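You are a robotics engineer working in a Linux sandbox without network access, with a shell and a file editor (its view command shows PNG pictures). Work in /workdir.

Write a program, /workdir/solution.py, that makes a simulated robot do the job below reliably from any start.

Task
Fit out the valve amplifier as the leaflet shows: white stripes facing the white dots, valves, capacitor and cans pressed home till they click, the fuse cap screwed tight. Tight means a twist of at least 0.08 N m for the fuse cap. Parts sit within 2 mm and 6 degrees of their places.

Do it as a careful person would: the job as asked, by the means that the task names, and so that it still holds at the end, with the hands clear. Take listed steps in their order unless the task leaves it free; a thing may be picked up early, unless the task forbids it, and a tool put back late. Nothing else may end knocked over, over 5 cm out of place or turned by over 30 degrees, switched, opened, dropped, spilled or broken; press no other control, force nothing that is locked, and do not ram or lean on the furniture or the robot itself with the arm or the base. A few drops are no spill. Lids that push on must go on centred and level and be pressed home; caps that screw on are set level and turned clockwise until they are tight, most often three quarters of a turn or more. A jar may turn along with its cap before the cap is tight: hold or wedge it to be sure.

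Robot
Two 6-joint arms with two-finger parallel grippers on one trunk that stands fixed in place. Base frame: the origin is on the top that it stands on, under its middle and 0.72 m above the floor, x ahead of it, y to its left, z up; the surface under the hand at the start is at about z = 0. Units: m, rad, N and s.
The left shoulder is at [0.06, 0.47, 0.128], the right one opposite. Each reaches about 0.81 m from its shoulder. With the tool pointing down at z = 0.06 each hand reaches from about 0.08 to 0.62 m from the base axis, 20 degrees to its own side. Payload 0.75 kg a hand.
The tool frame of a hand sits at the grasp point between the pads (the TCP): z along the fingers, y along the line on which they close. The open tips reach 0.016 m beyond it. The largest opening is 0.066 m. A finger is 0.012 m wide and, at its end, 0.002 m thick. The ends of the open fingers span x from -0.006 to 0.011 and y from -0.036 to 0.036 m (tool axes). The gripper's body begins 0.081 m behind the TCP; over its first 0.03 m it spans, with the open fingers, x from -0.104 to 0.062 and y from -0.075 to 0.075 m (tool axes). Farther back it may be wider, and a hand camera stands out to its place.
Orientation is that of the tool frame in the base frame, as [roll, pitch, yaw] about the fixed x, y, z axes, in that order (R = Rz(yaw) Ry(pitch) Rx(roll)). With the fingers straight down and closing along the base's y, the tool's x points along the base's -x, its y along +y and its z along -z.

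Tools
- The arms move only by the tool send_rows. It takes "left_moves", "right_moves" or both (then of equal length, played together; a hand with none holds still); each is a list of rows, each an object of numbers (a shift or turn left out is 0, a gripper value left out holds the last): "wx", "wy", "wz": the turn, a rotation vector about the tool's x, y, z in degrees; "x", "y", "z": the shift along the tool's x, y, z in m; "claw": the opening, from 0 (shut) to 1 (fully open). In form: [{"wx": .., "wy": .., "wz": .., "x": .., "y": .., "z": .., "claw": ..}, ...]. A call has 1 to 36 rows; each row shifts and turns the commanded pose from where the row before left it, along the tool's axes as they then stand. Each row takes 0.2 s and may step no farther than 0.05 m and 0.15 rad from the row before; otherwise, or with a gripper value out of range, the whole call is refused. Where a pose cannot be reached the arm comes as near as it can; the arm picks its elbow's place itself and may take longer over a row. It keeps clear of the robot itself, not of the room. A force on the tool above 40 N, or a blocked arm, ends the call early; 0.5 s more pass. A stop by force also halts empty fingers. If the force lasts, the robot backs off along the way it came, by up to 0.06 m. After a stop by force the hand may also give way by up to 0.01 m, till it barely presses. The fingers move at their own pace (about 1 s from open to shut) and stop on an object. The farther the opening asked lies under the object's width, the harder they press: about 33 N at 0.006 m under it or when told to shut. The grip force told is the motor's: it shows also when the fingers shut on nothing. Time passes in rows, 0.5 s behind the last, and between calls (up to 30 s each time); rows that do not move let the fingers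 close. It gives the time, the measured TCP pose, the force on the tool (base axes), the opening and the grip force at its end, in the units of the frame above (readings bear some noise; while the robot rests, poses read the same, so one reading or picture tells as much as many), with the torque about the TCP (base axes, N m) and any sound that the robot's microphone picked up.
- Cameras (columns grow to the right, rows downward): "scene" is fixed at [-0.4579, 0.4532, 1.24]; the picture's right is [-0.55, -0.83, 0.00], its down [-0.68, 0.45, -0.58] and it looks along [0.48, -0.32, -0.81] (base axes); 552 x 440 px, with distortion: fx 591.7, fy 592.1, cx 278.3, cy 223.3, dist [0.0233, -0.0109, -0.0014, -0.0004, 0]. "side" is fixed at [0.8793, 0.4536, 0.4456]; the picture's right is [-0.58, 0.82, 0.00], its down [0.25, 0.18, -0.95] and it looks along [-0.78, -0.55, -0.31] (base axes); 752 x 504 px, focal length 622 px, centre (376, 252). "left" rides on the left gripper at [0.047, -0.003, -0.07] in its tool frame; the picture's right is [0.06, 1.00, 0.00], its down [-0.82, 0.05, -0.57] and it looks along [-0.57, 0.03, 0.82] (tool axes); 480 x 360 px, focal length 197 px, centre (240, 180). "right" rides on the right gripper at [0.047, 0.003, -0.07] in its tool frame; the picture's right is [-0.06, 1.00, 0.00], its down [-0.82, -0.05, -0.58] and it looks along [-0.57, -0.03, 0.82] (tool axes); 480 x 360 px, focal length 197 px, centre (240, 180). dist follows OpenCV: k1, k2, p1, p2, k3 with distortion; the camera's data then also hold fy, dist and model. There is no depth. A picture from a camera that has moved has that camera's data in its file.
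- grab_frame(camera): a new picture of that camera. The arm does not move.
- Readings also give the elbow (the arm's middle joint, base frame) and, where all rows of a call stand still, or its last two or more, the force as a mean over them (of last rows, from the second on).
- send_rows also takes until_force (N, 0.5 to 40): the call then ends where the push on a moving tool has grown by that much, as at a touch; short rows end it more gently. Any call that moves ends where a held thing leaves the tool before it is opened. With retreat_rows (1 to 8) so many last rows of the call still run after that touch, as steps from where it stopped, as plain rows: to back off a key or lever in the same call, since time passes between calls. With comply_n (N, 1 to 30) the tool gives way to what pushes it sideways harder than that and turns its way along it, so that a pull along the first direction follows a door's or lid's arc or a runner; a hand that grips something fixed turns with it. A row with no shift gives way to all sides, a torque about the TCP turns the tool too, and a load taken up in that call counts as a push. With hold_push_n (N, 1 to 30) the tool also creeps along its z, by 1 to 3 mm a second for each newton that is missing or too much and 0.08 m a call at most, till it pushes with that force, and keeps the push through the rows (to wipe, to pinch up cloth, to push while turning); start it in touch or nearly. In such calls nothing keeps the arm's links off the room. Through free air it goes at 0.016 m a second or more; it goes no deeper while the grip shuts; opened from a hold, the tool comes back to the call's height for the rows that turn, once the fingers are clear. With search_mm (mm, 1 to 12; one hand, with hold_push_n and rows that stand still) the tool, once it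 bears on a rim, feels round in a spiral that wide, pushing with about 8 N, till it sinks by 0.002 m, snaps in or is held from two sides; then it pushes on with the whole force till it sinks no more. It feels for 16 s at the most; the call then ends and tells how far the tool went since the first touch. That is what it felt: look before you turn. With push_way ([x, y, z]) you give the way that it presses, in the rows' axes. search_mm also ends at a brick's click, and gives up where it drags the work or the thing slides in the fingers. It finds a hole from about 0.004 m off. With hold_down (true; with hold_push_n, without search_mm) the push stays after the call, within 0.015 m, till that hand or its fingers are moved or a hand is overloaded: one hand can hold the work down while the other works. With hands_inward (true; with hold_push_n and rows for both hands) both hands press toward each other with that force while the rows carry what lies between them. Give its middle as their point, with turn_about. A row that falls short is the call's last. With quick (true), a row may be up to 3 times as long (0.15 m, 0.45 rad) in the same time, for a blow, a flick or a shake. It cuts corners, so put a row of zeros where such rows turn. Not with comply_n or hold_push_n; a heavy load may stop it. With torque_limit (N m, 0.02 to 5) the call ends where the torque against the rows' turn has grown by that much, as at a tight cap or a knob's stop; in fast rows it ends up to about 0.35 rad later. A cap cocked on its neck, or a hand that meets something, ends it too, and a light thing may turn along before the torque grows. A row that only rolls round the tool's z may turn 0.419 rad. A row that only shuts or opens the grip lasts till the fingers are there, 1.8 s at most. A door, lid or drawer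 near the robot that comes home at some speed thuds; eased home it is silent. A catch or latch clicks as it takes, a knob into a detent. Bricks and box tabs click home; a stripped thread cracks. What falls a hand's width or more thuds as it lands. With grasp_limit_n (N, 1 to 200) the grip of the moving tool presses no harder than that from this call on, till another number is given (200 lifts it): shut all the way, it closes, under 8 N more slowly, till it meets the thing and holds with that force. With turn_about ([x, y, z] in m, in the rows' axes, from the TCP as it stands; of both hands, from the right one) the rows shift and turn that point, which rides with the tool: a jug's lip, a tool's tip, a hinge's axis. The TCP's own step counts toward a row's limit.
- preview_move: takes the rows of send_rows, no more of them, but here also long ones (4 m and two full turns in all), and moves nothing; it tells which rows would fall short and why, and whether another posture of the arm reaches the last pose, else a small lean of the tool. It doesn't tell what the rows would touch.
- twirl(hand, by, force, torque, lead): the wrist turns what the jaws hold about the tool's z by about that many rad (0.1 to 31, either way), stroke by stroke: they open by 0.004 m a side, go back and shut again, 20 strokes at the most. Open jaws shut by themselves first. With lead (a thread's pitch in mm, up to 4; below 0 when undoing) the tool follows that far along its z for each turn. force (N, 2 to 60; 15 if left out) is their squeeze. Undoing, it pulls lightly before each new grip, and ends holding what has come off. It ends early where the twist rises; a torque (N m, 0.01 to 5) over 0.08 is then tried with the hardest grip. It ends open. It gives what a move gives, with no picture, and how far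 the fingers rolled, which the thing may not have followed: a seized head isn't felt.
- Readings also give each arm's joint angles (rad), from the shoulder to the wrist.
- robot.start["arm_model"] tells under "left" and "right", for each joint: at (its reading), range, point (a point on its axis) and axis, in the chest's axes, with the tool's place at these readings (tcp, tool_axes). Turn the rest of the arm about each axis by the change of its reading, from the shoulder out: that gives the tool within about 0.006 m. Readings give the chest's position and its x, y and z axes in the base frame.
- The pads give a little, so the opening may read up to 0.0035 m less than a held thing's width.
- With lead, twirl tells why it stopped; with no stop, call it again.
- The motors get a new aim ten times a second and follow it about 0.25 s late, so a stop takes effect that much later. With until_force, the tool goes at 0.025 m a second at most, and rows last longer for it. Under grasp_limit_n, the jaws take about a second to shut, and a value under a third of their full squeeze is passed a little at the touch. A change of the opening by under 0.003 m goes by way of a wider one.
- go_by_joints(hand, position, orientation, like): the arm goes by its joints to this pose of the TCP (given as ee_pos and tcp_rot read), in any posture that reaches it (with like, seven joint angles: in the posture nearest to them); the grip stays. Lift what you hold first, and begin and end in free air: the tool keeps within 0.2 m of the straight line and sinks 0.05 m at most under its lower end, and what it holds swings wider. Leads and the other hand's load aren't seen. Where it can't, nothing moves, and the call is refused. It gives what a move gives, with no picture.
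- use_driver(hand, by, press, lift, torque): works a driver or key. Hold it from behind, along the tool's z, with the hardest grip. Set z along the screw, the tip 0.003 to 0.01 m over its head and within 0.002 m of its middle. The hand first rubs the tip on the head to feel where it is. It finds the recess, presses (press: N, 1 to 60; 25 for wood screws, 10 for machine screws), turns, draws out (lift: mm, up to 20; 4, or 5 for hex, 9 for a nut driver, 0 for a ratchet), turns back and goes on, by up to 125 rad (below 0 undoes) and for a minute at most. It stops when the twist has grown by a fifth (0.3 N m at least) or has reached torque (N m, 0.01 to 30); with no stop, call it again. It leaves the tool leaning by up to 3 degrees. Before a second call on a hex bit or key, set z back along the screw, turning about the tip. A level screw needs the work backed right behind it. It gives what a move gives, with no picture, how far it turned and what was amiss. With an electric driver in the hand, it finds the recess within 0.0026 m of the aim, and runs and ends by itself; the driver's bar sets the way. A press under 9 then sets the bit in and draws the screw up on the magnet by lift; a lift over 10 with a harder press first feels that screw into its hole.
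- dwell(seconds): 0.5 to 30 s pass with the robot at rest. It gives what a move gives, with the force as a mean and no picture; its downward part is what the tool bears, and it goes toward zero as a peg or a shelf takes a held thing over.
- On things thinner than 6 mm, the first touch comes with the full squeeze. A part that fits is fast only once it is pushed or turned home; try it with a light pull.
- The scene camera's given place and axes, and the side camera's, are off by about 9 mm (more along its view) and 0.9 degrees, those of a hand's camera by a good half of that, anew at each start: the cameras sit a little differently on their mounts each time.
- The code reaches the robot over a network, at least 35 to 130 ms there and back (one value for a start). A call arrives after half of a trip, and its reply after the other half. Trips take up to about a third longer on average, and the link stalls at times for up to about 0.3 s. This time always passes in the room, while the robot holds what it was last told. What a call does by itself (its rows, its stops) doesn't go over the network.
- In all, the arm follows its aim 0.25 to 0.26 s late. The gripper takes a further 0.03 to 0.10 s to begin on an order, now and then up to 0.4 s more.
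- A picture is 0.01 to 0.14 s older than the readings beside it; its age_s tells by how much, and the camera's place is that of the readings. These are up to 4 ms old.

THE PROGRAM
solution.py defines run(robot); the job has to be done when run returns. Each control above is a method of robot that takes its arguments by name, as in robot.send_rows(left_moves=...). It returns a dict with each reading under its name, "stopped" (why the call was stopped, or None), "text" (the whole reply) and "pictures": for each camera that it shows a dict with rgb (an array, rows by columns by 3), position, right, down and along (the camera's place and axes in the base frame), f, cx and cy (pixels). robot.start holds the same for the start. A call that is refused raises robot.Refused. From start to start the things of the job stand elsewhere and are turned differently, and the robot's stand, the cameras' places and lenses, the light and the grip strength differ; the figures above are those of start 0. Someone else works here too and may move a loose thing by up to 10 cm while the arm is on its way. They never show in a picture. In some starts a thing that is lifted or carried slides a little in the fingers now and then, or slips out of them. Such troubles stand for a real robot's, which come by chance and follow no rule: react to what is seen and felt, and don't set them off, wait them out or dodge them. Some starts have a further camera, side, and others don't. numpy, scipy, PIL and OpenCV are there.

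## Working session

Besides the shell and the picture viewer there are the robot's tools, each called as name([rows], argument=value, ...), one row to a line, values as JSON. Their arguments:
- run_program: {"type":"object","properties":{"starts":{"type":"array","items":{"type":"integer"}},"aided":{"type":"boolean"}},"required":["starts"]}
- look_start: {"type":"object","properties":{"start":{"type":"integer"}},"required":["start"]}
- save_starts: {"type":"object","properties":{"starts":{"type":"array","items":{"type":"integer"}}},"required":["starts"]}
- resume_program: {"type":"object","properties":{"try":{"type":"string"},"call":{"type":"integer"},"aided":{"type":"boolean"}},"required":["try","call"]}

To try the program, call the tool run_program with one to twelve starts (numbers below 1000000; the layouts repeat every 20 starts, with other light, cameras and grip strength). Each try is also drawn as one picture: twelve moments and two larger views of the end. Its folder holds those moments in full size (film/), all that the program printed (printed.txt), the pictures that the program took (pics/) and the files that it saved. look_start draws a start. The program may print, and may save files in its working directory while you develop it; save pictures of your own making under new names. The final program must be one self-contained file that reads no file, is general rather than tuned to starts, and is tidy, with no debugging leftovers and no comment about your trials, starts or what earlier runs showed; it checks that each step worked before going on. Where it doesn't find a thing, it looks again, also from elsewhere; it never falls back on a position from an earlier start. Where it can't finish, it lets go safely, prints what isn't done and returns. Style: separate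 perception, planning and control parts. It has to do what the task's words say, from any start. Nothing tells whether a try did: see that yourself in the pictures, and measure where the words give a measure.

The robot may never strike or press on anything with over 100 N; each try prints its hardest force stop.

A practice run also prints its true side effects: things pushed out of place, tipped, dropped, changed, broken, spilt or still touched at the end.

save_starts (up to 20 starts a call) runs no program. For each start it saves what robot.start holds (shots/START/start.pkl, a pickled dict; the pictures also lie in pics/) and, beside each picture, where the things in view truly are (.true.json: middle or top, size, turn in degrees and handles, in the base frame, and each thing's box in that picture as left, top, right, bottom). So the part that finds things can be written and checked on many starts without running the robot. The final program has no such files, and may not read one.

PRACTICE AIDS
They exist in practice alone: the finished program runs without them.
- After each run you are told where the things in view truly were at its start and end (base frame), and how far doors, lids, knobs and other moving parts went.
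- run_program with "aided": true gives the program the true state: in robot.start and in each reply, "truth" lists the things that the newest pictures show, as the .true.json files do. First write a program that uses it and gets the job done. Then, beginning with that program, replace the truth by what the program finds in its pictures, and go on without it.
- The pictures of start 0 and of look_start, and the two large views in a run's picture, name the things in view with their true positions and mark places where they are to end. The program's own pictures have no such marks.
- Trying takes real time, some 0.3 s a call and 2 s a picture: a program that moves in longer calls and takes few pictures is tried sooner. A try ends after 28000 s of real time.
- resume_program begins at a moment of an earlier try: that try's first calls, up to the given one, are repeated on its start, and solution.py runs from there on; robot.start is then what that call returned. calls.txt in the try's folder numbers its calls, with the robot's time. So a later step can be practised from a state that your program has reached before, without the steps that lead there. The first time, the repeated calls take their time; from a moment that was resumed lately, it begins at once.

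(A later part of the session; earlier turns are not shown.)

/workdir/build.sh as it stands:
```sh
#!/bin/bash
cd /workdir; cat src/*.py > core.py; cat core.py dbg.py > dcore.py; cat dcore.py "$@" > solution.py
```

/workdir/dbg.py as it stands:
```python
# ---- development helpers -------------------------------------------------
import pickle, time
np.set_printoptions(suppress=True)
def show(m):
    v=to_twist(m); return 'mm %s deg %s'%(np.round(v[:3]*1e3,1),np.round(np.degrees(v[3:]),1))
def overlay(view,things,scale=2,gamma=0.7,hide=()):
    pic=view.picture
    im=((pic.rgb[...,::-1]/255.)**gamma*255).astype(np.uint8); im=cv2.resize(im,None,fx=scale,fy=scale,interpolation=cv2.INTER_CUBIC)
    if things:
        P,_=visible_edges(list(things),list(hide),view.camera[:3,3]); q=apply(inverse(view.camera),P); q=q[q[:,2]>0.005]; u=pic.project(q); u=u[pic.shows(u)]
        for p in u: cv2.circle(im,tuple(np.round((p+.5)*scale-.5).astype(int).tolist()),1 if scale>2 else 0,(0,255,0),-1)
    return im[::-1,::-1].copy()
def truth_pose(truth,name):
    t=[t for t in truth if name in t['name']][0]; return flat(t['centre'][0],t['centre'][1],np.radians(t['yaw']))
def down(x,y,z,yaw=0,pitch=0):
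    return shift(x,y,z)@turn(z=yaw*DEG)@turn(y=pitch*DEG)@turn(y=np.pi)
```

```bash
cd /workdir; ls; ls src; wc -l src/*.py; ls runs | tail -20
```

```text
a1.py
a2.py
a3.pkl
a3.py
acc.py
b0.py
b1.pkl
b1.py
b2.py
b3.py
build.sh
cal.py
cal2.py
chk.py
core.py
d1.py
dbg.py
dcore.py
dr.py
edg.py
ev.py
ev2.py
exp2.py
exp3.py
exp4.py
exp5.py
exp6.py
exp7.py
exp_tail.py
f1.py
f2.py
f3.py
fd.py
fu.py
geo.py
h1.py
inj1.py
inj2.py
instr.py
kin.py
lv.py
mont.py
ov.py
ov2.py
pics
plot.py
r1.py
r2.py
runs
s1.py
shots
sm.py
solution.py
sp.py
sp0.pkl
sp1.pkl
sp2.py
sp3.py
sp4.py
src
src_v1
src_v2
st1.py
st2.py
st3.py
start0
stripes.pkl
t1.py
t2.py
tail.py
v
v1.py
10_geometry.py
20_shapes.py
25_models.py
30_picture.py
40_scene.py
50_plan.py
60_arm.py
70_hand.py
80_job.py
90_run.py
   76 src/10_geometry.py
   97 src/20_shapes.py
  110 src/25_models.py
  165 src/30_picture.py
  291 src/40_scene.py
  111 src/50_plan.py
  126 src/60_arm.py
  273 src/70_hand.py
  120 src/80_job.py
    6 src/90_run.py
 1375 total
016_start8
017_start1013
017_start2014
017_start3015
017_start4016
017_start5017
017_start6018
018_start2014
019_start10002
019_start11005
019_start120003
019_start130007
019_start140009
019_start250010
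019_start360012
019_start7019
019_start8000
019_start9001
020_start7019
021_start9001
```

```bash
cd /workdir; ./build.sh; cat core.py | head -700
```

```text
import contextlib
import re

import cv2
import numpy as np
from scipy.spatial.transform import Rotation

MM = 1e-3
DEG = np.pi / 180


# ---------------------------------------------------------------------------
# Geometry: poses are 4x4 matrices, twists are [shift, rotation vector].
# ---------------------------------------------------------------------------

def pose(rot=np.eye(3), pos=(0, 0, 0)):
    m = np.eye(4)
    m[:3, :3], m[:3, 3] = rot, pos
    return m


def shift(x=0.0, y=0.0, z=0.0):
    return pose(pos=(x, y, z))


def turn(x=0.0, y=0.0, z=0.0):
    return pose(cv2.Rodrigues(np.array([x, y, z], float))[0])


def flat(x, y, yaw):
    return shift(x, y) @ turn(z=yaw)


def inverse(m):
    return pose(m[:3, :3].T, -m[:3, :3].T @ m[:3, 3])


def from_twist(v):
    return shift(*v[:3]) @ turn(*v[3:])


def to_twist(m):
    return np.r_[m[:3, 3], Rotation.from_matrix(m[:3, :3]).as_rotvec()]


def apply(m, points):
    return np.asarray(points, float) @ m[:3, :3].T + m[:3, 3]


def adjoint(m):
    """Maps a small twist given in the frame m to the frame that m is given in."""
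    rot = m[:3, :3]
    return np.block([[rot, np.cross(m[:3, 3], rot.T).T], [np.zeros((3, 3)), rot]])


def from_axes(axes, pos):
    u, _, vt = np.linalg.svd(np.array(axes, float).T)
    return pose(u @ vt, pos)


def heading(m):
    return np.arctan2(m[1, 0], m[0, 0])


def wrap(angle):
    return (angle + np.pi) % (2 * np.pi) - np.pi


def norm(v, axis=-1):
    return np.linalg.norm(v, axis=axis)


def spread(shifts, turns):
    """Covariance of a twist from its standard deviations."""
    return np.diag(np.r_[np.broadcast_to(shifts, 3), np.broadcast_to(turns, 3)] ** 2)


# ---------------------------------------------------------------------------
# Shapes: the edges that a thing shows and the solids with which it hides others.
# ---------------------------------------------------------------------------

class Shape:
    """Edge and solid model of a rigid thing; all sizes are given in millimetres."""

    def __init__(self):
        self.points, self.tangents = np.zeros((0, 3)), np.zeros((0, 3))
        self.walls, self.tubes, self.boxes = [], [], []

    def _add(self, points, tangents):
        self.points = np.vstack([self.points, points * MM])
        self.tangents = np.vstack([self.tangents, tangents])
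        return self

    def line(self, a, b, step=5.0):
        a, b = np.array(a, float), np.array(b, float)
        n = int(np.ceil(norm(b - a) / step))
        t = (np.arange(n)[:, None] + 0.5) / n
        return self._add(a + t * (b - a), np.tile((b - a) / norm(b - a), (n, 1)))

    def circle(self, z, r, at=(0, 0)):
        n = int(10 + 1.5 * r)
        a = (np.arange(n) + 0.5) * 2 * np.pi / n
        c, s = np.cos(a), np.sin(a)
        return self._add(np.c_[at[0] + r * c, at[1] + r * s, np.full(n, z)], np.c_[-s, c, 0 * a])

    def rectangle(self, z, half_x, half_y):
        corners = [(-half_x, -half_y, z), (half_x, -half_y, z), (half_x, half_y, z), (-half_x, half_y, z)]
        for a, b in zip(corners, corners[1:] + corners[:1]):
            self.line(a, b)
        return self

    def wall(self, profile, at=(0, 0), step=2.5):
        """A turned surface, [(z, radius), ...]; its outline depends on where it is seen from."""
        for (z0, r0), (z1, r1) in zip(profile, profile[1:]):
            n = int(np.ceil(np.hypot(z1 - z0, r1 - r0) / step))
            for t in (np.arange(n) + 0.5) / n:
                self.walls.append((at[0] * MM, at[1] * MM, (z0 + t * (z1 - z0)) * MM, (r0 + t * (r1 - r0)) * MM,
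                                   (r1 - r0) / (z1 - z0)))
        return self

    def solid(self, z0, z1, outer, inner=0.0, at=(0, 0)):
        self.tubes.append(np.array([*at, z0, z1, outer, inner]) * MM)
        return self

    def box(self, low, high):
        self.boxes.append(np.array([low, high]) * MM)
        return self

    def tube(self, z0, z1, outer, inner=0.0, at=(0, 0)):
        for r in (outer, inner) if inner else (outer,):
            self.circle(z0, r, at).circle(z1, r, at)
        return self.wall([(z0, outer), (z1, outer)], at, 4.0).solid(z0, z1, outer, inner, at)

    def outline(self, eye):
        """Points and tangents of the edges that face a viewer at eye."""
        points, tangents = [self.points], [self.tangents]
        if self.walls:
            x, y, z, r, slope = np.array(self.walls).T
            reach = (r + slope * (eye[2] - z)) / np.hypot(eye[0] - x, eye[1] - y)
            for side in (-1, 1):
                a = np.arctan2(eye[1] - y, eye[0] - x) + side * np.arccos(np.clip(reach, -1, 1))
                c, s, seen = np.cos(a), np.sin(a), abs(reach) < 0.98
                points.append(np.c_[x + r * c, y + r * s, z][seen])
                tangents.append(np.c_[slope * c, slope * s, np.ones(len(z))][seen])
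        points, tangents = np.vstack(points), np.vstack(tangents)
        seen = ~self.hides(points, eye)
        return points[seen], tangents[seen]

    def hides(self, points, eye, margin=-0.05 * MM):
        """Which of the points lie behind this shape's solids, grown by margin."""
        ray = eye - points
        ray[abs(ray) < 1e-9] = 1e-9
        hidden = np.zeros(len(points), bool)
        for x, y, z0, z1, outer, inner in self.tubes:
            t = np.sort(np.clip((np.array([z0 - margin, z1 + margin])[:, None] - points[:, 2]) / ray[:, 2], 0, 1), 0)
            a, b = points[:, :2] - (x, y) + t[:, :, None] * ray[:, :2]
            along = np.clip(-(a * (b - a)).sum(1) / (((b - a) ** 2).sum(1) + 1e-14), 0, 1)
            hidden |= ((t[1] > t[0]) & (norm(a + along[:, None] * (b - a)) < outer + margin)
                       & (np.maximum(norm(a), norm(b)) > inner - margin))
        for low, high in self.boxes:
            t = np.sort([(low - margin - points) / ray, (high + margin - points) / ray], 0)
            hidden |= np.minimum(t[1].min(1), 1) > np.maximum(t[0].max(1), 0)
        return hidden

    def top_near(self, points, reach):
        """Height of the tallest solid within reach of the points, as seen from above."""
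        flat_points = points[:, :2]
        tops = [z1 for x, y, _, z1, outer, _ in self.tubes if norm(flat_points - (x, y)).min() < outer + reach]
        tops += [high[2] for low, high in self.boxes
                 if norm(flat_points - np.clip(flat_points, low[:2], high[:2])).min() < reach]
        return max(tops, default=0.0)


# ---------------------------------------------------------------------------
# The kit, in millimetres. A fixture's frame lies on the table under its middle, x to the right
# and y away from the robot. A part's frame lies at its foot; a stripe faces its -y.
# ---------------------------------------------------------------------------

DECK = 56.0    # height of the chassis' top
BOARD = 9.0    # height of a board's top
OCTAL_SOCKETS = [(-56, 40), (0, 40), (56, 40)]
NOVAL_SOCKETS = [(0, -38), (56, -38), (112, -38)]
RING = (-64, -38)
FUSE_HOLDER = (-126, -38)


def chassis_shape():
    shape = Shape().rectangle(DECK, 158.5, 78.3).box((-158, -78, 0), (158, 78, DECK - 2))
    for at in OCTAL_SOCKETS:
        shape.tube(DECK, DECK + 12, 17.75, 11.3, at).circle(DECK, 4.1, (at[0], 16.2))
    for at in NOVAL_SOCKETS:
        shape.tube(DECK, DECK + 10.2, 12.5, 7.4, at)
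    shape.tube(DECK, DECK + 12.3, 21.2, 19.1, RING)
    shape.tube(DECK, DECK + 10.7, 11.9, 0, FUSE_HOLDER).tube(DECK + 10.7, DECK + 19.9, 6.8, 4.6, FUSE_HOLDER)
    return shape.box((-157, 9, DECK), (-95, 70, 116)).box((95, 9, DECK), (157, 70, 110))


def large_board_shape():
    shape = Shape().rectangle(BOARD, 84.5, 104.5)
    for at in (-40, 68), (40, 68), (-40, 0):
        shape.tube(BOARD, 21.5, 15.5, 11.3, at)
    return shape.tube(BOARD, 23.4, 8.9, 4.8, (40, -68))


def small_board_shape():
    shape = Shape().rectangle(BOARD, 74.5, 104.5)
    for y in -66, 0, 66:
        shape.tube(BOARD, 16.5, 12, 7.4, (-34, y))
    return shape


def valve_base_shape():
    return Shape().tube(12, 32, 16.4).solid(0, 12, 10).circle(35.4, 15.1)


def rectifier_shape():
    shape = valve_base_shape().solid(36, 88, 10).circle(88.6, 12.5)
    return shape.wall([(88.6, 12.5), (92, 11.6), (95, 9.4), (97, 6.5)], step=1.5).solid(88.6, 93, 10.8).solid(93, 96, 7)


def output_shape():
    return valve_base_shape().solid(36, 87, 10).circle(87.6, 11.6).solid(78, 83, 13)


def cap_shape():
    shape = Shape().circle(25.6, 11.4).circle(0, 12.1)
    return shape.wall([(0, 12.1), (24, 12.1)], step=4).solid(0, 23, 12.1).solid(23, 25.5, 11.3)


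def capacitor_shape():
    shape = Shape().tube(2, 56.7, 17.4).solid(0, 2, 17)
    return shape.circle(58.5, 13.9).circle(45, 17.5).circle(48.7, 17.5)


def preamp_shape():
    shape = Shape().circle(51.3, 8.5).circle(44, 10.1).solid(44, 48.5, 9.9).solid(48.5, 51, 8.3)
    return shape.wall([(10, 10.6), (44, 10.3), (48, 10)], step=4).solid(0, 44, 7)


def can_shape():
    shape = Shape().circle(63.4, 13.4).circle(63.4, 5.8).circle(0.5, 15.6)
    return shape.wall([(1, 15.5), (50, 15)], step=4).solid(0.5, 50, 14.9).solid(50, 63.3, 13.3)


class Kind:
    """A sort of part. The fingertips come down to the height grip, where it is width wide."""

    def __init__(self, name, shape, radius, height, grip, width, striped=False):
        self.name, self.shape, self.striped = name, shape, striped
        self.radius, self.height, self.grip, self.width = radius * MM, height * MM, grip * MM, width * MM


RECTIFIER = Kind("rectifier", rectifier_shape(), 19.5, 98, 58, 38, striped=True)
OUTPUT = Kind("output valve", output_shape(), 16.5, 91, 58, 30, striped=True)
CAPACITOR = Kind("capacitor", capacitor_shape(), 17.5, 58, 34, 35)
FUSE = Kind("fuse", Shape().tube(0, 32.3, 3), 3, 32, 23, 6)
CAP = Kind("fuse cap", cap_shape(), 12.5, 26, 13, 25)
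PREAMP = Kind("preamp valve", preamp_shape(), 10.5, 53, 28, 21)
CAN = Kind("can", can_shape(), 15.5, 63, 40, 31)

# What each board is packed with: kind and the place of its foot.
LARGE_BOARD_KIT = [(RECTIFIER, (-40, 68, 10)), (OUTPUT, (40, 68, 10)), (OUTPUT, (-40, 0, 10)),
                   (CAPACITOR, (40, 0, 9)), (FUSE, (40, -68, 9)), (CAP, (-40, -68, 9))]
SMALL_BOARD_KIT = [(kind, (x, y, z)) for kind, x, z in ((PREAMP, -34, 10), (CAN, 34, 9)) for y in (-66, 0, 66)]

FINGERTIP = 16 * MM  # how far the tips reach beyond the TCP
OPENING = 66 * MM


def finger_corners(opening, side):
    """Near and far corner of a fingertip and the ends of the edges that rise from them, in mm (tool axes)."""
    corners = np.array([(8.98, 0.25, 16.04), (-0.84, -0.1, 15.18), (14.43, 13.54, -12), (-19.09, 4.96, -35)])
    return (corners + (0, opening / MM / 2, 0)) * (1, side, 1)


def fingers_shape(opening):
    shape = Shape()
    for side in 1, -1:
        near, far, near_end, far_end = finger_corners(opening, side)
        shape.line(near, far, 0.7).line(near, near_end, 1.2).line(far, far_end, 1.8)
    return shape



# ---------------------------------------------------------------------------
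# Perception: fitting edge models to pictures.
# ---------------------------------------------------------------------------

class Picture:
    """A camera picture with its lens and its edges."""

    BINS = 8

    def __init__(self, data):
        self.rgb = np.asarray(data["rgb"])
        self.height, self.width = self.rgb.shape[:2]
        self.focal = np.array([data["f"], data.get("fy", data["f"])])
        self.centre = np.array([data["cx"], data["cy"]]) - 0.5
        self.dist = data.get("dist")
        self.given_pose = from_axes([data["right"], data["down"], data["along"]], data["position"])
        self.smooth = cv2.GaussianBlur(self.rgb.astype(np.float32), (0, 0), 0.7)
        self.blocked = np.zeros((self.height, self.width), bool)
        self.distances = self._edge_distances()

    def _edge_distances(self):
        """For each direction of edge, the distance from every pixel to the nearest such edge."""
        soft = cv2.GaussianBlur(self.smooth, (0, 0), 0.6)
        gain = 250 / (soft.mean(2, keepdims=True) + 15)
        dx, dy = (cv2.Sobel(soft, cv2.CV_32F, i, 1 - i) * gain for i in (1, 0))
        best = (dx ** 2 + dy ** 2).argmax(2)[..., None]
        dx, dy = (np.take_along_axis(d, best, 2)[..., 0] for d in (dx, dy))
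        edges = cv2.Canny(dx.astype(np.int16), dy.astype(np.int16), 50, 90, L2gradient=True) > 0
        direction = np.arctan2(dy, dx) * self.BINS / np.pi
        maps = []
        for k in range(self.BINS):
            near = abs((direction - k + self.BINS / 2) % self.BINS - self.BINS / 2) < 1
            maps.append(cv2.distanceTransform((~(edges & near)).astype(np.uint8), cv2.DIST_L2, 3))
        return np.array(maps)

    def project(self, points):
        p = points[..., :2] / np.maximum(points[..., 2:], 1e-3)
        if self.dist is not None:
            k1, k2, p1, p2, k3 = self.dist
            x, y, r2 = p[..., 0], p[..., 1], np.minimum((p ** 2).sum(-1), 1.5)
            g = 1 + r2 * (k1 + r2 * (k2 + r2 * k3))
            p = np.stack([x * g + 2 * p1 * x * y + p2 * (r2 + 2 * x * x),
                          y * g + 2 * p2 * x * y + p1 * (r2 + 2 * y * y)], -1)
        return p * self.focal + self.centre

    def index(self, pixels):
        return (np.clip(np.rint(pixels[..., 1]), 0, self.height - 1).astype(int),
                np.clip(np.rint(pixels[..., 0]), 0, self.width - 1).astype(int))

    def shows(self, pixels):
        inside = ((pixels > 3) & (pixels < (self.width - 4, self.height - 4))).all(-1)
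        return inside & ~self.blocked[self.index(pixels)]

    def colours(self, pixels):
        pixels = pixels.astype(np.float32)
        return cv2.remap(self.smooth, pixels[..., 0], pixels[..., 1], cv2.INTER_LINEAR,
                         borderMode=cv2.BORDER_REPLICATE)

    def normals(self, points, tangents):
        along = self.project(points + 1e-4 * tangents) - self.project(points)
        return along[..., ::-1] * (1, -1) / (norm(along)[..., None] + 1e-12)

    def closeness(self, pixels, normals, reach):
        """From 1 on an edge of the same direction down to 0 at reach pixels from one."""
        k = np.rint(np.arctan2(normals[..., 1], normals[..., 0]) * self.BINS / np.pi).astype(int) % self.BINS
        return np.maximum(1 - self.distances[(k, *self.index(pixels))] / reach, 0)

    def find_edges(self, pixels, normals, reach):
        """Offset along each normal to the likeliest edge, and that edge's weight (0: none)."""
        steps = np.arange(-reach - 1, reach + 1.01, 0.5)
        line = pixels[:, None] + steps[:, None] * normals[:, None]
        side = (normals[:, ::-1] * (-1, 1))[:, None]
        profile = sum(self.colours(line + k * side) for k in (-1, 0, 1)) / 3
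        slope = norm(profile[:, 2:] - profile[:, :-2])
        before, middle, after = slope[:, :-2], slope[:, 1:-1], slope[:, 2:]
        contrast = np.minimum(middle / (profile[:, 2:-2].mean(2) + 15), 0.25)
        steps = steps[2:-2]
        merit = ((middle >= before) & (middle > after)) * contrast * np.exp(-(steps / reach) ** 2)
< truncated lines 363-409 >
...elf._edges(np.zeros(6))
                 for n in [1 + len(pixels) // 250]]
        if not views:
            return []
        slopes = np.concatenate([v[3] for v in views])
        gains, axes = np.linalg.eigh(np.einsum("nij,nik->jk", slopes, slopes) / len(slopes))
        gains = np.sqrt(np.maximum(gains, 1e-9))  # pixels moved by one standard deviation
        rng = np.random.default_rng(0)
        states = np.vstack([np.zeros(6), rng.normal(0, 1.3, (2500, 6)) * np.minimum(gains / 3, 1)])
        for reach in (10, 6, 4, 2.5):
            merit = sum(picture.closeness(pixels + (states @ (moves @ axes).reshape(-1, 6).T).reshape(len(states), -1, 2),
                                          normals, reach).sum(1) for picture, pixels, normals, moves in views)
            states = states[np.argsort(0.003 * (states ** 2).sum(1) - merit / len(slopes))]
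            best = []
            while len(states) and len(best) < 12:
                best.append(states[0])
                states = states[norm((states - states[0]) * gains) > 0.5 * reach]
            jitter = rng.normal(0, 1, (len(best), 100, 6)) * np.minimum(0.2 * reach / gains, 0.7)
            states = np.vstack([best, (np.array(best)[:, None] + jitter).reshape(-1, 6)])
        return [axes @ s for s in best[:keep]]

    def _refine(self, state):
        for reach in (3, 3, 2, 2, 1.5, 1.5):
            information, pull, found, count = np.zeros((6, 6)), np.zeros(6), 0.0, 0
            for picture, pixels, normals, slopes in self._edges(state):
                offset, weight = picture.find_edges(pixels, normals, reach)
                found += ((weight > 0) * np.exp(-(offset / 0.9) ** 2)).sum()
                count += len(pixels)
                weight = weight / (1 + (offset / (0.33 * reach)) ** 2) / self.EDGE_NOISE ** 2
                rows = np.einsum("ni,nij->nj", normals, slopes)
                information += rows.T @ (rows * weight[:, None])
                pull += rows.T @ (weight * offset)
            state = state + np.linalg.solve(self.basis.T @ information @ self.basis + np.eye(6),
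                                            self.basis.T @ pull - state)
        return Fit(self._pose(state), information, found / max(count, 1), count), state

    def fit(self, starts=3):
        results = [self._refine(s) for s in [np.zeros(6)] + (self._search(starts) if starts else [])]
        return max(results, key=lambda r: r[0].support - 0.003 * r[1] @ r[1])[0]

# ---------------------------------------------------------------------------
# Perception: what lies where, as each hand sees it.
# ---------------------------------------------------------------------------

class Fixture:
    """The chassis or a board, with the parts that stand on it or near it."""

    def __init__(self, name, shape, top, kit=()):
        self.name, self.shape, self.top = name, shape, top * MM
        self.pose = None  # where a camera last saw it
        self.moves = 0    # how often it was missed there
        self.parts = []
        for kind, foot in kit:
            Part(kind, self, foot)

    def shown(self):
        return [(self.shape, np.eye(4))] + [(p.kind.shape, p.place) for p in self.parts if not p.lost]

    def gap(self, point):
        """How far a point of its own frame lies outside its footprint."""
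        return norm(np.maximum(abs(point[:2]) - abs(self.shape.points[:, :2]).max(0), 0))


class Part:
    """A loose part; place is its pose on its host, which is a fixture or a hand's eye."""

    def __init__(self, kind, board, foot):
        self.kind, self.host = kind, None
        self.board, self.home = board, shift(*np.array(foot) * MM)
        self.stripe_seen = False  # whether place has been turned to the stripe
        self.put(board, self.home)

    def put(self, host, place):
        if self.host is not None:
            self.host.parts.remove(self)
        host.parts.append(self)
        self.host, self.place, self.lost = host, place, False
        self.seat, self.fast = None, False  # the leaflet's seat that it is in, and whether it is home there

    def lose(self, host, place):
        """Marks it as missing, to be looked for round that place."""
        self.put(host, place)
        self.lost, self.stripe_seen = True, False


def visible_edges(shown, others, eye):
    """Edges of the shown (shape, pose) pairs that none of these or of the others hides from the eye."""
    points, tangents, owners = [], [], []
    for k, (shape, where) in enumerate(shown):
        p, t = shape.outline(apply(inverse(where), eye))
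        points.append(apply(where, p))
        tangents.append(t @ where[:3, :3].T)
        owners.append(np.full(len(p), k))
    points, tangents, owners = np.vstack(points), np.vstack(tangents), np.concatenate(owners)
    seen = np.ones(len(points), bool)
    for k, (shape, where) in enumerate(shown + others):
        back = inverse(where)
        seen &= (owners == k) | ~shape.hides(apply(back, points), apply(back, eye), 0.3 * MM)
    return points[seen], tangents[seen]


def fit_shapes(view, shown, others, guess, covariance, starts=3):
    """Fits the frame that carries the shown shapes. guess and others are given in the readings' frame."""
    to_camera = inverse(view.camera)
    others = [(shape, to_camera @ where) for shape, where in others]

    def edges(where):
        back = inverse(where)
        return visible_edges(shown, [(shape, back @ other) for shape, other in others], back[:3, 3])

    fit = Fitter([(view.picture, edges)], to_camera @ guess, covariance).fit(starts)
    fit.pose = view.camera @ fit.pose
    fit.covariance = np.linalg.solve(np.eye(6) + covariance @ fit.information, covariance)
    return fit


def search_plane(view, shown, plane, extent, step, turns=(0.0,), keep=4):
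    """The likeliest distinct poses of the shown shapes, slid by up to extent along a plane and turned."""
    picture, to_camera = view.picture, inverse(view.camera) @ plane
    eye = inverse(to_camera)[:3, 3]
    grid = lambda ticks: np.array([(x, y, 0.0) for x in ticks for y in ticks])
    offsets, tiles = grid((np.arange(16) - 7.5) * step), int(np.ceil(extent / (16 * step) - 0.5))
    blur = 2 + step * picture.focal[0] / norm(eye)
    found = []
    for centre in grid(np.arange(-tiles, tiles + 1) * 16 * step):
        points, tangents = visible_edges(shown, [], eye - centre)
        n = 1 + len(points) // 130
        for angle in turns:
            where = to_camera @ flat(*centre[:2], angle)
            seen = apply(where, points[::n])
            normals = picture.normals(seen, tangents[::n] @ where[:3, :3].T)
            seen = seen + (offsets @ to_camera[:3, :3].T)[:, None]
            pixels = picture.project(seen)
            merit = ((picture.closeness(pixels, normals, blur) - 0.25) * picture.shows(pixels)).mean(1)
            found.append((merit.max(), *(centre + offsets[merit.argmax()])[:2], angle))
    best = []
    for _, x, y, angle in sorted(found, reverse=True):
        if len(best) < keep and all(np.hypot(x - a, y - b) > 5 * step for a, b, _ in best):
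            best.append((x, y, angle))
    return [plane @ flat(*place) for place in best]


def find_stripe(view, where, others):
    """By how much a valve's stripe is turned from its frame's -y, and how plainly its two edges show."""
    angles = np.arange(-180, 180) * DEG
    outward = np.c_[np.sin(angles), -np.cos(angles), 0 * angles]
    rings = (15.8, 30.5), (16.5, 30.5), (17, 29), (17, 26), (17, 23)  # over the base's rim and down its wall
    points = apply(where, [(outward * r + (0, 0, z)) * MM for r, z in rings])
    pixels = view.picture.project(apply(inverse(view.camera), points))
    eye = view.camera[:3, 3]
    towards = apply(inverse(where), eye) * (1, 1, 0)
    seen = (outward @ towards > 18 * MM + 0.1 * norm(towards)) & view.picture.shows(pixels).all(0)
    for shape, other in others:
        seen &= ~shape.hides(apply(inverse(other), points[2]), apply(inverse(other), eye))
    around = lambda values, low, high: np.mean([np.roll(values, -k) for k in range(low, high + 1)], 0)
    white = np.log(view.picture.colours(pixels).min(2) + 15).mean(0)
    step = around(white, 1, 5) - around(white, -5, -1)
    up, down = np.maximum(np.roll(step, 12), 0), np.maximum(-np.roll(step, -12), 0)
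    contrast = np.sqrt(up * down) * (around(seen, -17, 17) == 1)
    k = contrast.argmax()
    weight = np.maximum(np.roll(up + down, 6 - k)[:13] - 0.6 * (up + down)[k], 1e-9)
    return angles[k] + weight @ np.arange(-6, 7) * DEG / weight.sum(), contrast[k]


class View:
    """A picture of a hand camera and the tool pose read with it."""

    def __init__(self, picture, tool, mount):
        self.picture, self.tool, self.camera = picture, tool, tool @ mount


class Track:
    """A fixture's pose in the frame of one arm's readings.

    The readings are off by an error that changes slowly with the posture. The track takes that
    error in, and grows less sure of it as the arm moves.
    """

    def __init__(self, where, covariance, tool, moves):
        self.pose, self.covariance, self.tool, self.moves = where, covariance, tool, moves

    def covariance_at(self, tool):
        step = to_twist(inverse(self.tool) @ tool)
        way, angle = norm(step[:3]), norm(step[3:])
        drift = spread(0.5 * MM + 0.02 * way + 0.003 * angle, 0.2 * DEG + 0.06 * way + 0.01 * angle)
        lever = adjoint(inverse(self.pose) @ tool)
        return self.covariance + lever @ drift @ lever.T


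class Eye:
    """A hand camera: how it is mounted, where it sees the fixtures, and what the hand holds."""

    def __init__(self, arm, first_picture, fixtures):
        self.arm, self.fixtures = arm, fixtures
        self.tracks, self.parts = {}, []
        self.given_mount = inverse(arm.tool) @ Picture(first_picture).given_pose
        self.mount = self.given_mount

    def calibrate(self, shots):
        """Finds the camera's true place from the fingers' outlines in (picture data, opening) pairs."""
        lever = adjoint(self.given_mount)
        covariance = lever @ spread(4.5 * MM, 0.4 * DEG) @ lever.T
        views = []
        for data, opening in shots:
            floor = int(0.4 * np.median(data["rgb"][20:120]))  # blanks the edges within the dark fingers
            shape = fingers_shape(opening)
            views.append((Picture(dict(data, rgb=np.maximum(data["rgb"], floor))),
                          lambda where, shape=shape: (shape.points, shape.tangents)))
        fit = Fitter(views, inverse(self.given_mount), covariance).fit(6)
        self.mount = inverse(fit.pose)
        return fit.support

    def view(self, data, tool, opening):
        picture = Picture(data)
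        mask = np.zeros(picture.blocked.shape, np.uint8)
        for side in 1, -1:
            near, far, near_end, far_end = picture.project(apply(inverse(self.mount), finger_corners(opening, side) * MM))
            outline = [near, far, far + 8 * (far_end - far), near + 12 * (near_end - near)]
            cv2.fillPoly(mask, [np.array(outline, np.int32)], 1)
        picture.blocked = cv2.dilate(mask, np.ones((7, 7) if opening > 10 * MM else (1, 1))) > 0
        return View(picture, tool, self.mount)

    def look(self):
        return self.view(self.arm.grab(), self.arm.tool, self.arm.opening)

    def knows(self, fixture):
        return fixture in self.tracks and self.tracks[fixture].moves == fixture.moves

    def layout(self):
        """The fixtures' poses: from this camera where it is up to date, else as last seen by either."""
        return {f: self.tracks[f].pose if self.knows(f) else f.pose for f in self.fixtures if f.pose is not None}

    def where(self, thing):
        """The pose of a part or a seat in the frame of this arm's readings."""
        return (self.arm.tool if thing.host is self else self.layout()[thing.host]) @ thing.place

    def solids(self, without):
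        """Shapes and poses of all known things but those named."""
        layout = self.layout()
        parts = [p for host in [self, *layout] for p in host.parts if not p.lost and p not in without]
        return ([(f.shape, where) for f, where in layout.items() if f not in without]
                + [(p.kind.shape, self.where(p)) for p in parts])

    def ground(self, point):
        """The fixture nearest to a point, and the place under the point on that fixture or the table."""
        local = {f: apply(inverse(where), point) for f, where in self.layout().items()}
        host = min(local, key=lambda f: f.gap(local[f]))
        return host, shift(*local[host][:2], 0 if host.gap(local[host]) else host.top)

    def _fit_fixture(self, fixture, view, guess, covariance):
        return fit_shapes(view, fixture.shown(), self.solids([fixture, *fixture.parts]), guess, covariance)

    def _fit_part(self, part, view, guess, covariance):
        return fit_shapes(view, [(part.kind.shape, np.eye(4))], self.solids([part]), guess, covariance)

    def _track(self, fixture, view, fit):
        correction = self.arm.level(fit.pose[:3, 2])
        view.tool, view.camera, fixture.pose = (correction @ m for m in (view.tool, view.camera, fit.pose))
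        self.tracks[fixture] = Track(fixture.pose, fit.covariance, view.tool, fixture.moves)

    def find(self, fixture, view):
        """Searches the table under the hand for a fixture that roughly faces the robot."""
        plane = flat(*view.tool[:2, 3], -90 * DEG)
        guesses = search_plane(view, fixture.shown(), plane, 0.15, 4 * MM, np.arange(-42, 43, 3) * DEG, keep=4)
        covariance = spread([7 * MM, 7 * MM, 10 * MM], [3 * DEG, 3 * DEG, 2 * DEG])
        fit = max((self._fit_fixture(fixture, view, guess, covariance) for guess in guesses),
                  key=lambda fit: (fit.support - 0.3) * fit.count)
        found = fit.support > 0.52 and fit.count > 300
        if found:
            self._track(fixture, view, fit)
        return found

    def follow(self, fixture, view):
        """Brings a fixture's track up to date if it is in view; False if it isn't where it was."""
        track = self.tracks[fixture]
        fit = self._fit_fixture(fixture, view, track.pose, track.covariance_at(view.tool))
        if fit.count >= 80:
            if fit.support < 0.42:
                fixture.moves += 1
                return False
            self._track(fixture, view, fit)
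        return True

    def spot(self, part, view):
        """Fixtures and places on them or on the table where a lost part may stand, the likeliest first."""
        layout, kind = self.layout(), part.kind
        table = layout[part.host] @ shift(*apply(inverse(layout[part.host]), view.tool[:3, 3])[:2])
        taken = [(self.where(p)[:2, 3], p.kind.radius) for f in layout for p in f.parts if not p.lost]
        found = []
        for level in BOARD / 2, DECK:
            plane = table @ shift(z=level * MM)
            for guess in search_plane(view, [(kind.shape, np.eye(4))], plane, 0.16, 2.5 * MM, keep=10):
```

```bash
cd /workdir; sed -n 360,412p core.py
```

```text
        contrast = np.minimum(middle / (profile[:, 2:-2].mean(2) + 15), 0.25)
        steps = steps[2:-2]
        merit = ((middle >= before) & (middle > after)) * contrast * np.exp(-(steps / reach) ** 2)
        pick = np.arange(len(pixels)), merit.argmax(1)
        bend = np.minimum(before[pick] - 2 * middle[pick] + after[pick], -1e-6)
        offset = steps[pick[1]] + np.clip(0.25 * (before[pick] - after[pick]) / bend, -0.5, 0.5)
        return offset, (merit[pick] > 0) * (contrast[pick] > 0.05) * np.minimum(contrast[pick] / 0.2, 1)


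class Fit:
    """Pose of a thing in a camera's frame, with what the picture alone says about its twist."""

    def __init__(self, where, information, support, count):
        self.pose, self.information, self.support, self.count = where, information, support, count


class Fitter:
    """Fits a pose to views: pairs of a picture and a function that gives the edges to be seen at a pose.

    The pose is that of the thing in the camera's frame; twists are in the thing's own frame.
    """

    EDGE_NOISE = 1.0  # pixels; generous, as the errors of neighbouring points go together

    def __init__(self, views, guess, covariance):
        self.views, self.guess = views, guess
        values, vectors = np.linalg.eigh(covariance)
        self.basis = vectors * np.sqrt(np.maximum(values, 1e-14))

    def _pose(self, state):
        return self.guess @ from_twist(self.basis @ state)

    def _edges(self, state):
        """For each view: the picture, pixels, normals and the pixels' derivatives by the twist."""
        where = self._pose(state)
        for picture, edges in self.views:
            points, tangents = edges(where)
            seen = apply(where, points)
            keep = (seen[:, 2] > 10 * MM) & picture.shows(picture.project(seen))
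            if keep.any():
                points, seen = points[keep], seen[keep]
                pixels = picture.project(seen)
                moves = [np.tile(e, (len(points), 1)) for e in np.eye(3)] + [np.cross(e, points) for e in np.eye(3)]
                slopes = np.stack([picture.project(seen + 1e-5 * m @ where[:3, :3].T) - pixels for m in moves], -1)
                yield picture, pixels, picture.normals(seen, tangents[keep] @ where[:3, :3].T), slopes / 1e-5

    def _search(self, keep):
        """A few distinct starting states, from a random search that narrows down."""
        views = [(picture, pixels[::n], normals[::n], slopes[::n] @ self.basis)
                 for picture, pixels, normals, slopes in self._edges(np.zeros(6))
                 for n in [1 + len(pixels) // 250]]
        if not views:
            return []
```

```bash
cd /workdir; sed -n 690,1000p core.py
```

```text
        return True

    def spot(self, part, view):
        """Fixtures and places on them or on the table where a lost part may stand, the likeliest first."""
        layout, kind = self.layout(), part.kind
        table = layout[part.host] @ shift(*apply(inverse(layout[part.host]), view.tool[:3, 3])[:2])
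        taken = [(self.where(p)[:2, 3], p.kind.radius) for f in layout for p in f.parts if not p.lost]
        found = []
        for level in BOARD / 2, DECK:
            plane = table @ shift(z=level * MM)
            for guess in search_plane(view, [(kind.shape, np.eye(4))], plane, 0.16, 2.5 * MM, keep=10):
                host, place = self.ground(guess[:3, 3])
                fit = self._fit_part(part, view, layout[host] @ place, spread([4 * MM, 4 * MM, 0], 0))
                free = all(norm(fit.pose[:2, 3] - at) > 0.8 * (radius + kind.radius) for at, radius in taken)
                if free and fit.count > 15 and fit.support > 0.45:
                    found.append(((fit.support - 0.45) * fit.count, host, inverse(layout[host]) @ fit.pose))
        return [(host, place) for _, host, place in sorted(found, key=lambda entry: -entry[0])]

    def _refine(self, part, fit, support):
        if fit.support > support:
            part.place = part.place @ inverse(self.where(part)) @ fit.pose
        return fit.support > support

    def check_standing(self, part, view, support=0.42):
        """Refines the place of a standing part; False if less than that share of its edges shows there."""
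        lever = adjoint(inverse(part.place))
        drift = np.diag(lever @ self.tracks[part.host].covariance_at(view.tool) @ lever.T)[:3] ** 0.5
        covariance = spread(np.maximum(drift - 1 * MM, 0) + (1.5 * MM, 1.5 * MM, 0), 0)
        return self._refine(part, self._fit_part(part, view, self.where(part), covariance), support)

    def check_held(self, part, view):
        """Measures how a part sits between the pads, in whose plane it can slide and swing."""
        where = self.where(part)
        lever = adjoint(inverse(where) @ view.tool @ shift(z=FINGERTIP - 5 * MM))

        def fit_with(play):
            covariance = spread([play * 1.2 * MM, 0.5 * MM, play * 1.5 * MM], [0.7 * DEG, play * 2 * DEG, 0])
            return self._fit_part(part, view, where, lever @ covariance @ lever.T)

        fit = fit_with(1)
        if fit.support < 0.65 and (slid := fit_with(4)).support > fit.support + 0.2:
            fit = slid
        return self._refine(part, fit, 0.45)

    def check_stripe(self, part, view):
        """Turns a valve's frame to its stripe if this view shows it plainly."""
        angle, contrast = find_stripe(view, self.where(part), self.solids([part]))
        if contrast > 0.19:
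            part.place = part.place @ turn(z=angle)
            part.stripe_seen = True
# ---------------------------------------------------------------------------
# Planning: the leaflet's steps, grasps, routes and the choice of hand.
# ---------------------------------------------------------------------------

class Seat:
    """A place for a part's foot on a fixture, given in millimetres.

    On its way down the foot has to pass the heights in gates, the last of which is the rim that it
    enters. hold tells what keeps the part there; push is the force that takes it home, in newtons.
    """

    def __init__(self, label, kind, host, foot, gates, hold=None, push=5):
        self.label, self.kind, self.host, self.hold, self.push = label, kind, host, hold, push
        self.place, self.gates = shift(*np.array(foot) * MM), np.array(gates) * MM


def leaflet(chassis):
    """The seats in the order in which the leaflet fills them."""
    steps = [("rectifier", RECTIFIER, OCTAL_SOCKETS[0], 1, [11], "click", 12),
             ("middle output valve", OUTPUT, OCTAL_SOCKETS[1], 1, [11], "click", 12),
             ("right output valve", OUTPUT, OCTAL_SOCKETS[2], 1, [11], "click", 12),
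             ("capacitor", CAPACITOR, RING, 0, [12.3], "click", 16),
             ("fuse", FUSE, FUSE_HOLDER, 0, [20], "bore", 5),
             ("fuse cap", CAP, FUSE_HOLDER, 13, [19, 7], "thread", 5)]
    row = list(zip(("left", "middle", "right"), NOVAL_SOCKETS))
    steps += [(side + " preamp valve", PREAMP, at, 3.3, [7], "click", 12) for side, at in row]
    steps += [(side + " can", CAN, at, 0, [56.5, 10.2], "click", 12) for side, at in row]
    return [Seat(label, kind, chassis, (*at, DECK + z), *rest) for label, kind, at, z, *rest in steps]


def waiting_places(part, chassis):
    """Where a part can be stood: its place on its board, spots on the deck and on the table before it."""
    foot = part.home[:3, 3] / MM
    rim = part.board.shape.top_near(np.array([foot]) * MM, 0) / MM - foot[2]
    spots = [(part.board, foot, max(rim, 3))]
    spots += [(chassis, spot, 3) for spot in ((-26, -10, DECK), (28, -10, DECK), (-50, -115, 0), (0, -115, 0))]
    return [Seat("waiting " + part.kind.name, part.kind, host, spot, [gate]) for host, spot, gate in spots]


def pointing_down(x, y, z, pitch=0.0):
    return shift(x, y, z) @ turn(y=np.pi + pitch)


def grasp(kind):
    """The tool's pose on a part: from above, with the camera on the stripe's side."""
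    centring = 0 if kind is CAP else 2 * MM  # the pads' middle; the cap has to turn about the tool's axis
    return pose(np.array([[0, -1, 0], [-1, 0, 0], [0, 0, -1.0]]), (0, centring, kind.grip + FINGERTIP))


def clearing(kind):
    """How far the hand rises from its grasp till the fingertips are over the part."""
    return kind.height - kind.grip + 14 * MM


def free_yaw(eye, part):
    """The least turn of the grasp that keeps the open fingers off the things round a standing part."""
    where, kind = eye.where(part), part.kind
    for yaw in np.array([0, -35, 35, -70, 70]) * DEG:
        fingers = apply(where @ turn(z=yaw), [(side * (kind.width / 2 + 13 * MM), 0, 0) for side in (1, -1)])
        tops = [other[2, 3] + top for shape, other in eye.solids([part])
                if (top := shape.top_near(apply(inverse(other), fingers), 12 * MM))]
        if max(tops, default=0) < where[2, 3] + kind.grip:
            return yaw
    return 0.0


def survey_poses(x, y):
    """Poses from which to look for a fixture: over a spot, then from around it."""
    return [pointing_down(x + dx, y + dy, z, 20 * DEG)
            for dx, dy, z in ((0, 0, 0.23), (0, -0.07, 0.25), (0, 0.07, 0.25), (-0.05, 0, 0.21), (0.03, 0, 0.28))]


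class Workspace:
    """How far an arm has to stretch with its tool pointing down."""

    def __init__(self, start, name):
        model = start["arm_model"][name]
        shoulder, elbow, wrist = (np.array(model["point"][k]) for k in (1, 3, 5))
        self.shoulder = shoulder + start["chest position"]
        self.length = norm(elbow - shoulder) + norm(wrist - elbow)
        self.hand = norm(np.array(model["tcp"]) - wrist)

    def stretch(self, tool):
        return norm(tool[:3, 3] + (0, 0, self.hand) - self.shoulder) / self.length

    def outward(self, tool):
        way = (tool[:3, 3] - self.shoulder) * (1, 1, 0)
        return way / norm(way)


def clear_height(eye, start, end):
    """The lowest height of the TCP at which the hand and its load pass over all between two poses."""
    path = np.linspace(start[:3, 3], end[:3, 3], 40)
    bulges = [(55 * MM, FINGERTIP), (75 * MM, FINGERTIP - 45 * MM)]  # radius and depth under the TCP
    bulges += [(part.kind.radius + 14 * MM, part.place[2, 3]) for part in eye.parts]
    height = 0.0
    for fixture, where in eye.layout().items():
        points = apply(inverse(where), path)
        floor = np.max(path[:, 2] - points[:, 2])
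        for radius, depth in bulges:
            tops = [fixture.shape.top_near(points, radius)]
            tops += [part.place[2, 3] + part.kind.height for part in fixture.parts
                     if norm(points[:, :2] - part.place[:2, 3]).min() < radius + part.kind.radius]
            height = max(height, floor + max(tops) + depth)
    return height + 18 * MM


def route(eye, start, end):
    """The ends of a crossing at a clear height: over the start and over the end."""
    height = max(clear_height(eye, start, end), min(start[2, 3], end[2, 3]))
    return [shift(z=max(height - where[2, 3], 0)) @ where for where in (start, end)]
# ---------------------------------------------------------------------------
# Control: moving one arm by its readings.
# ---------------------------------------------------------------------------

class Trouble(Exception):
    """A step didn't go as it should."""


class Arm:
    """One arm, its latest readings and the sounds heard while it moved."""

    def __init__(self, robot, name):
        self.robot, self.name = robot, name
        self.workspace = Workspace(robot.start, name)
        self.sounds, self.shut = [], False
        self.lean = np.eye(3)  # turns the orientation that the motors tell into the true one
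        self._read(robot.start)

    def _read(self, reply):
        value = lambda key: np.array(reply[f"{self.name}_{key}"], float)
        self.tool = pose(self.lean @ Rotation.from_euler("xyz", value("tcp_rot")).as_matrix(), value("ee_pos"))
        self.opening, self.push = float(value("gripper_width")), value("wrist_force")[2]
        self.stopped = reply.get("stopped")
        self._listen(reply)

    def _listen(self, reply):
        self.sounds += re.findall("[a-z]+", str(reply.get("heard") or ""))

    def level(self, up):
        """Corrects the readings, by which a level thing was seen with that normal. Returns the correction."""
        at = shift(*self.tool[:3, 3])
        correction = at @ turn(*np.cross(up, (0, 0, 1))) @ inverse(at)
        self.lean, self.tool = correction[:3, :3] @ self.lean, correction @ self.tool
        return correction

    def grab(self):
        reply = self.robot.grab_frame(camera=self.name)
        self._listen(reply)
        return reply["pictures"][self.name]

    def send(self, rows, **options):
        try:
            self._read(self.robot.send_rows(**{self.name + "_moves": rows}, **options))
        except self.robot.Refused as refusal:
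            raise Trouble(f"the {self.name} arm refused a move: {refusal}") from None
        if "claw" in rows[0]:
            self.shut = rows[0]["claw"] == 0

    def _rows(self, start, end, stride):
        """Rows that lead straight from one pose to another."""
        start, end = (pose(self.lean.T @ m[:3, :3], m[:3, 3]) for m in (start, end))
        way = to_twist(inverse(start) @ end)
        count = int(np.ceil(max(norm(way[:3]) / stride, norm(way[3:]) / 0.14) - 1e-3))
        poses = [from_twist(way * k) for k in np.linspace(0, 1, count + 1)]
        steps = [to_twist(inverse(a) @ b) for a, b in zip(poses, poses[1:])]
        return [dict(zip(("x", "y", "z", "wx", "wy", "wz"), np.r_[s[:3], s[3:] / DEG].tolist())) for s in steps]

    def move(self, *targets, stride=0.03, opening=None):
        """Goes from the pose read through the targets, resting a moment at each."""
        path = [self.tool, *targets]
        rows = [row for a, b in zip(path, path[1:]) for row in self._rows(a, b, stride) + [{}]]
        if opening is not None:
            rows[0]["claw"] = min(opening / OPENING, 1.0)
        for k in range(0, len(rows), 36):
            self.send(rows[k:k + 36])
            if self.stopped:
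                raise Trouble(self.stopped)

    def settle(self, target, sideways, vertical, tries, stride=0.015):
        """Moves and corrects till the reading is near the target; soft joints stop short at first."""
        for _ in range(tries):
            error = to_twist(inverse(self.tool) @ target)
            level = abs(error[2]) < vertical
            if level and norm(error[:2]) < sideways and norm(error[3:]) < 1.2 * DEG:
                return
            self.move(target @ shift(z=-error[2] * level), stride=stride)

    def feed(self, target, rim):
        """Comes down to the target in short steps, each of which takes out the sideways error.

        The tool passes the height rim over the target only when it is well centred. It stops early
        at a click or when it is held up.
        """
        lag = 0.0  # how far the command has gone on without the tool
        for step in range(30):
            error, height = to_twist(inverse(self.tool) @ target), self.tool[2, 3]
            if error[2] < 0 or "snap" in self.sounds or lag > 18 * MM or (lag > 5 * MM and self.push > 20):
                return
            down = 3 * MM
            if error[2] > rim and norm(error[:2]) > 0.8 * MM and step < 10:
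                down = np.clip(error[2] - rim - 2 * MM, 0, down)
            self.move(target @ shift(z=down - error[2]))
            lag = max(lag + down - (height - self.tool[2, 3]), 0)

    def rise(self, target):
        """Goes up after a descent, first taking up the joints' slack, which would swing the tool inward."""
        slack = shift(*self.workspace.outward(self.tool) * 2.5 * MM + (0, 0, 6 * MM))
        self.move(slack @ self.tool, slack @ target, stride=0.012)

    def grip(self, opening):
        self.send([{"claw": min(opening / OPENING, 1.0)}])
        if self.shut:
            self.send([{}])

    def _bear(self, rows, force, **options):
        down = self.tool[:3, :3].T @ self.lean @ (0, 0, -1)
        self.send(rows, hold_push_n=force, push_way=down.tolist(), **options)

    def press(self, force):
        """Pushes down till the tool sinks no more."""
        for _ in range(6):
            height = self.tool[2, 3]
            self._bear([{}] * 8, force)
            if height - self.tool[2, 3] < 1 * MM or "snap" in self.sounds:
                return

    def seek(self, force):
        """Pushes down, feeling round for the hole if the load lands on its rim."""
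        self._bear([{}] * 8, force, search_mm=4)

    def roll(self, angle, step, **options):
        """Turns the tool about its axis; positive is clockwise from above."""
        count = min(int(np.ceil(abs(angle) / step)), 35)
        self.send([{"wz": angle / count / DEG} for _ in range(count)] + [{}], **options)


# ---------------------------------------------------------------------------
# Control: what a hand can do by sight and touch.
# ---------------------------------------------------------------------------

class Hand:
    """An arm with its camera. Each skill checks its outcome and raises Trouble if that is amiss."""

    STROKE = 75 * DEG  # how far the hand turns to either side when it screws

    def __init__(self, robot, name, chassis, boards):
        self.arm = Arm(robot, name)
        self.eye = Eye(self.arm, robot.start["pictures"][name], [chassis, *boards.values()])
        self.chassis, self.board, self.side = chassis, boards[name], 1 if name == "left" else -1
        self.ready = False
        self.fumbles = 0   # setbacks with the present grasp
        self.searches = 0

    @property
    def load(self):
        return self.eye.parts[0] if self.eye.parts else None

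    # Moving about

    def travel(self, end, opening=None):
```

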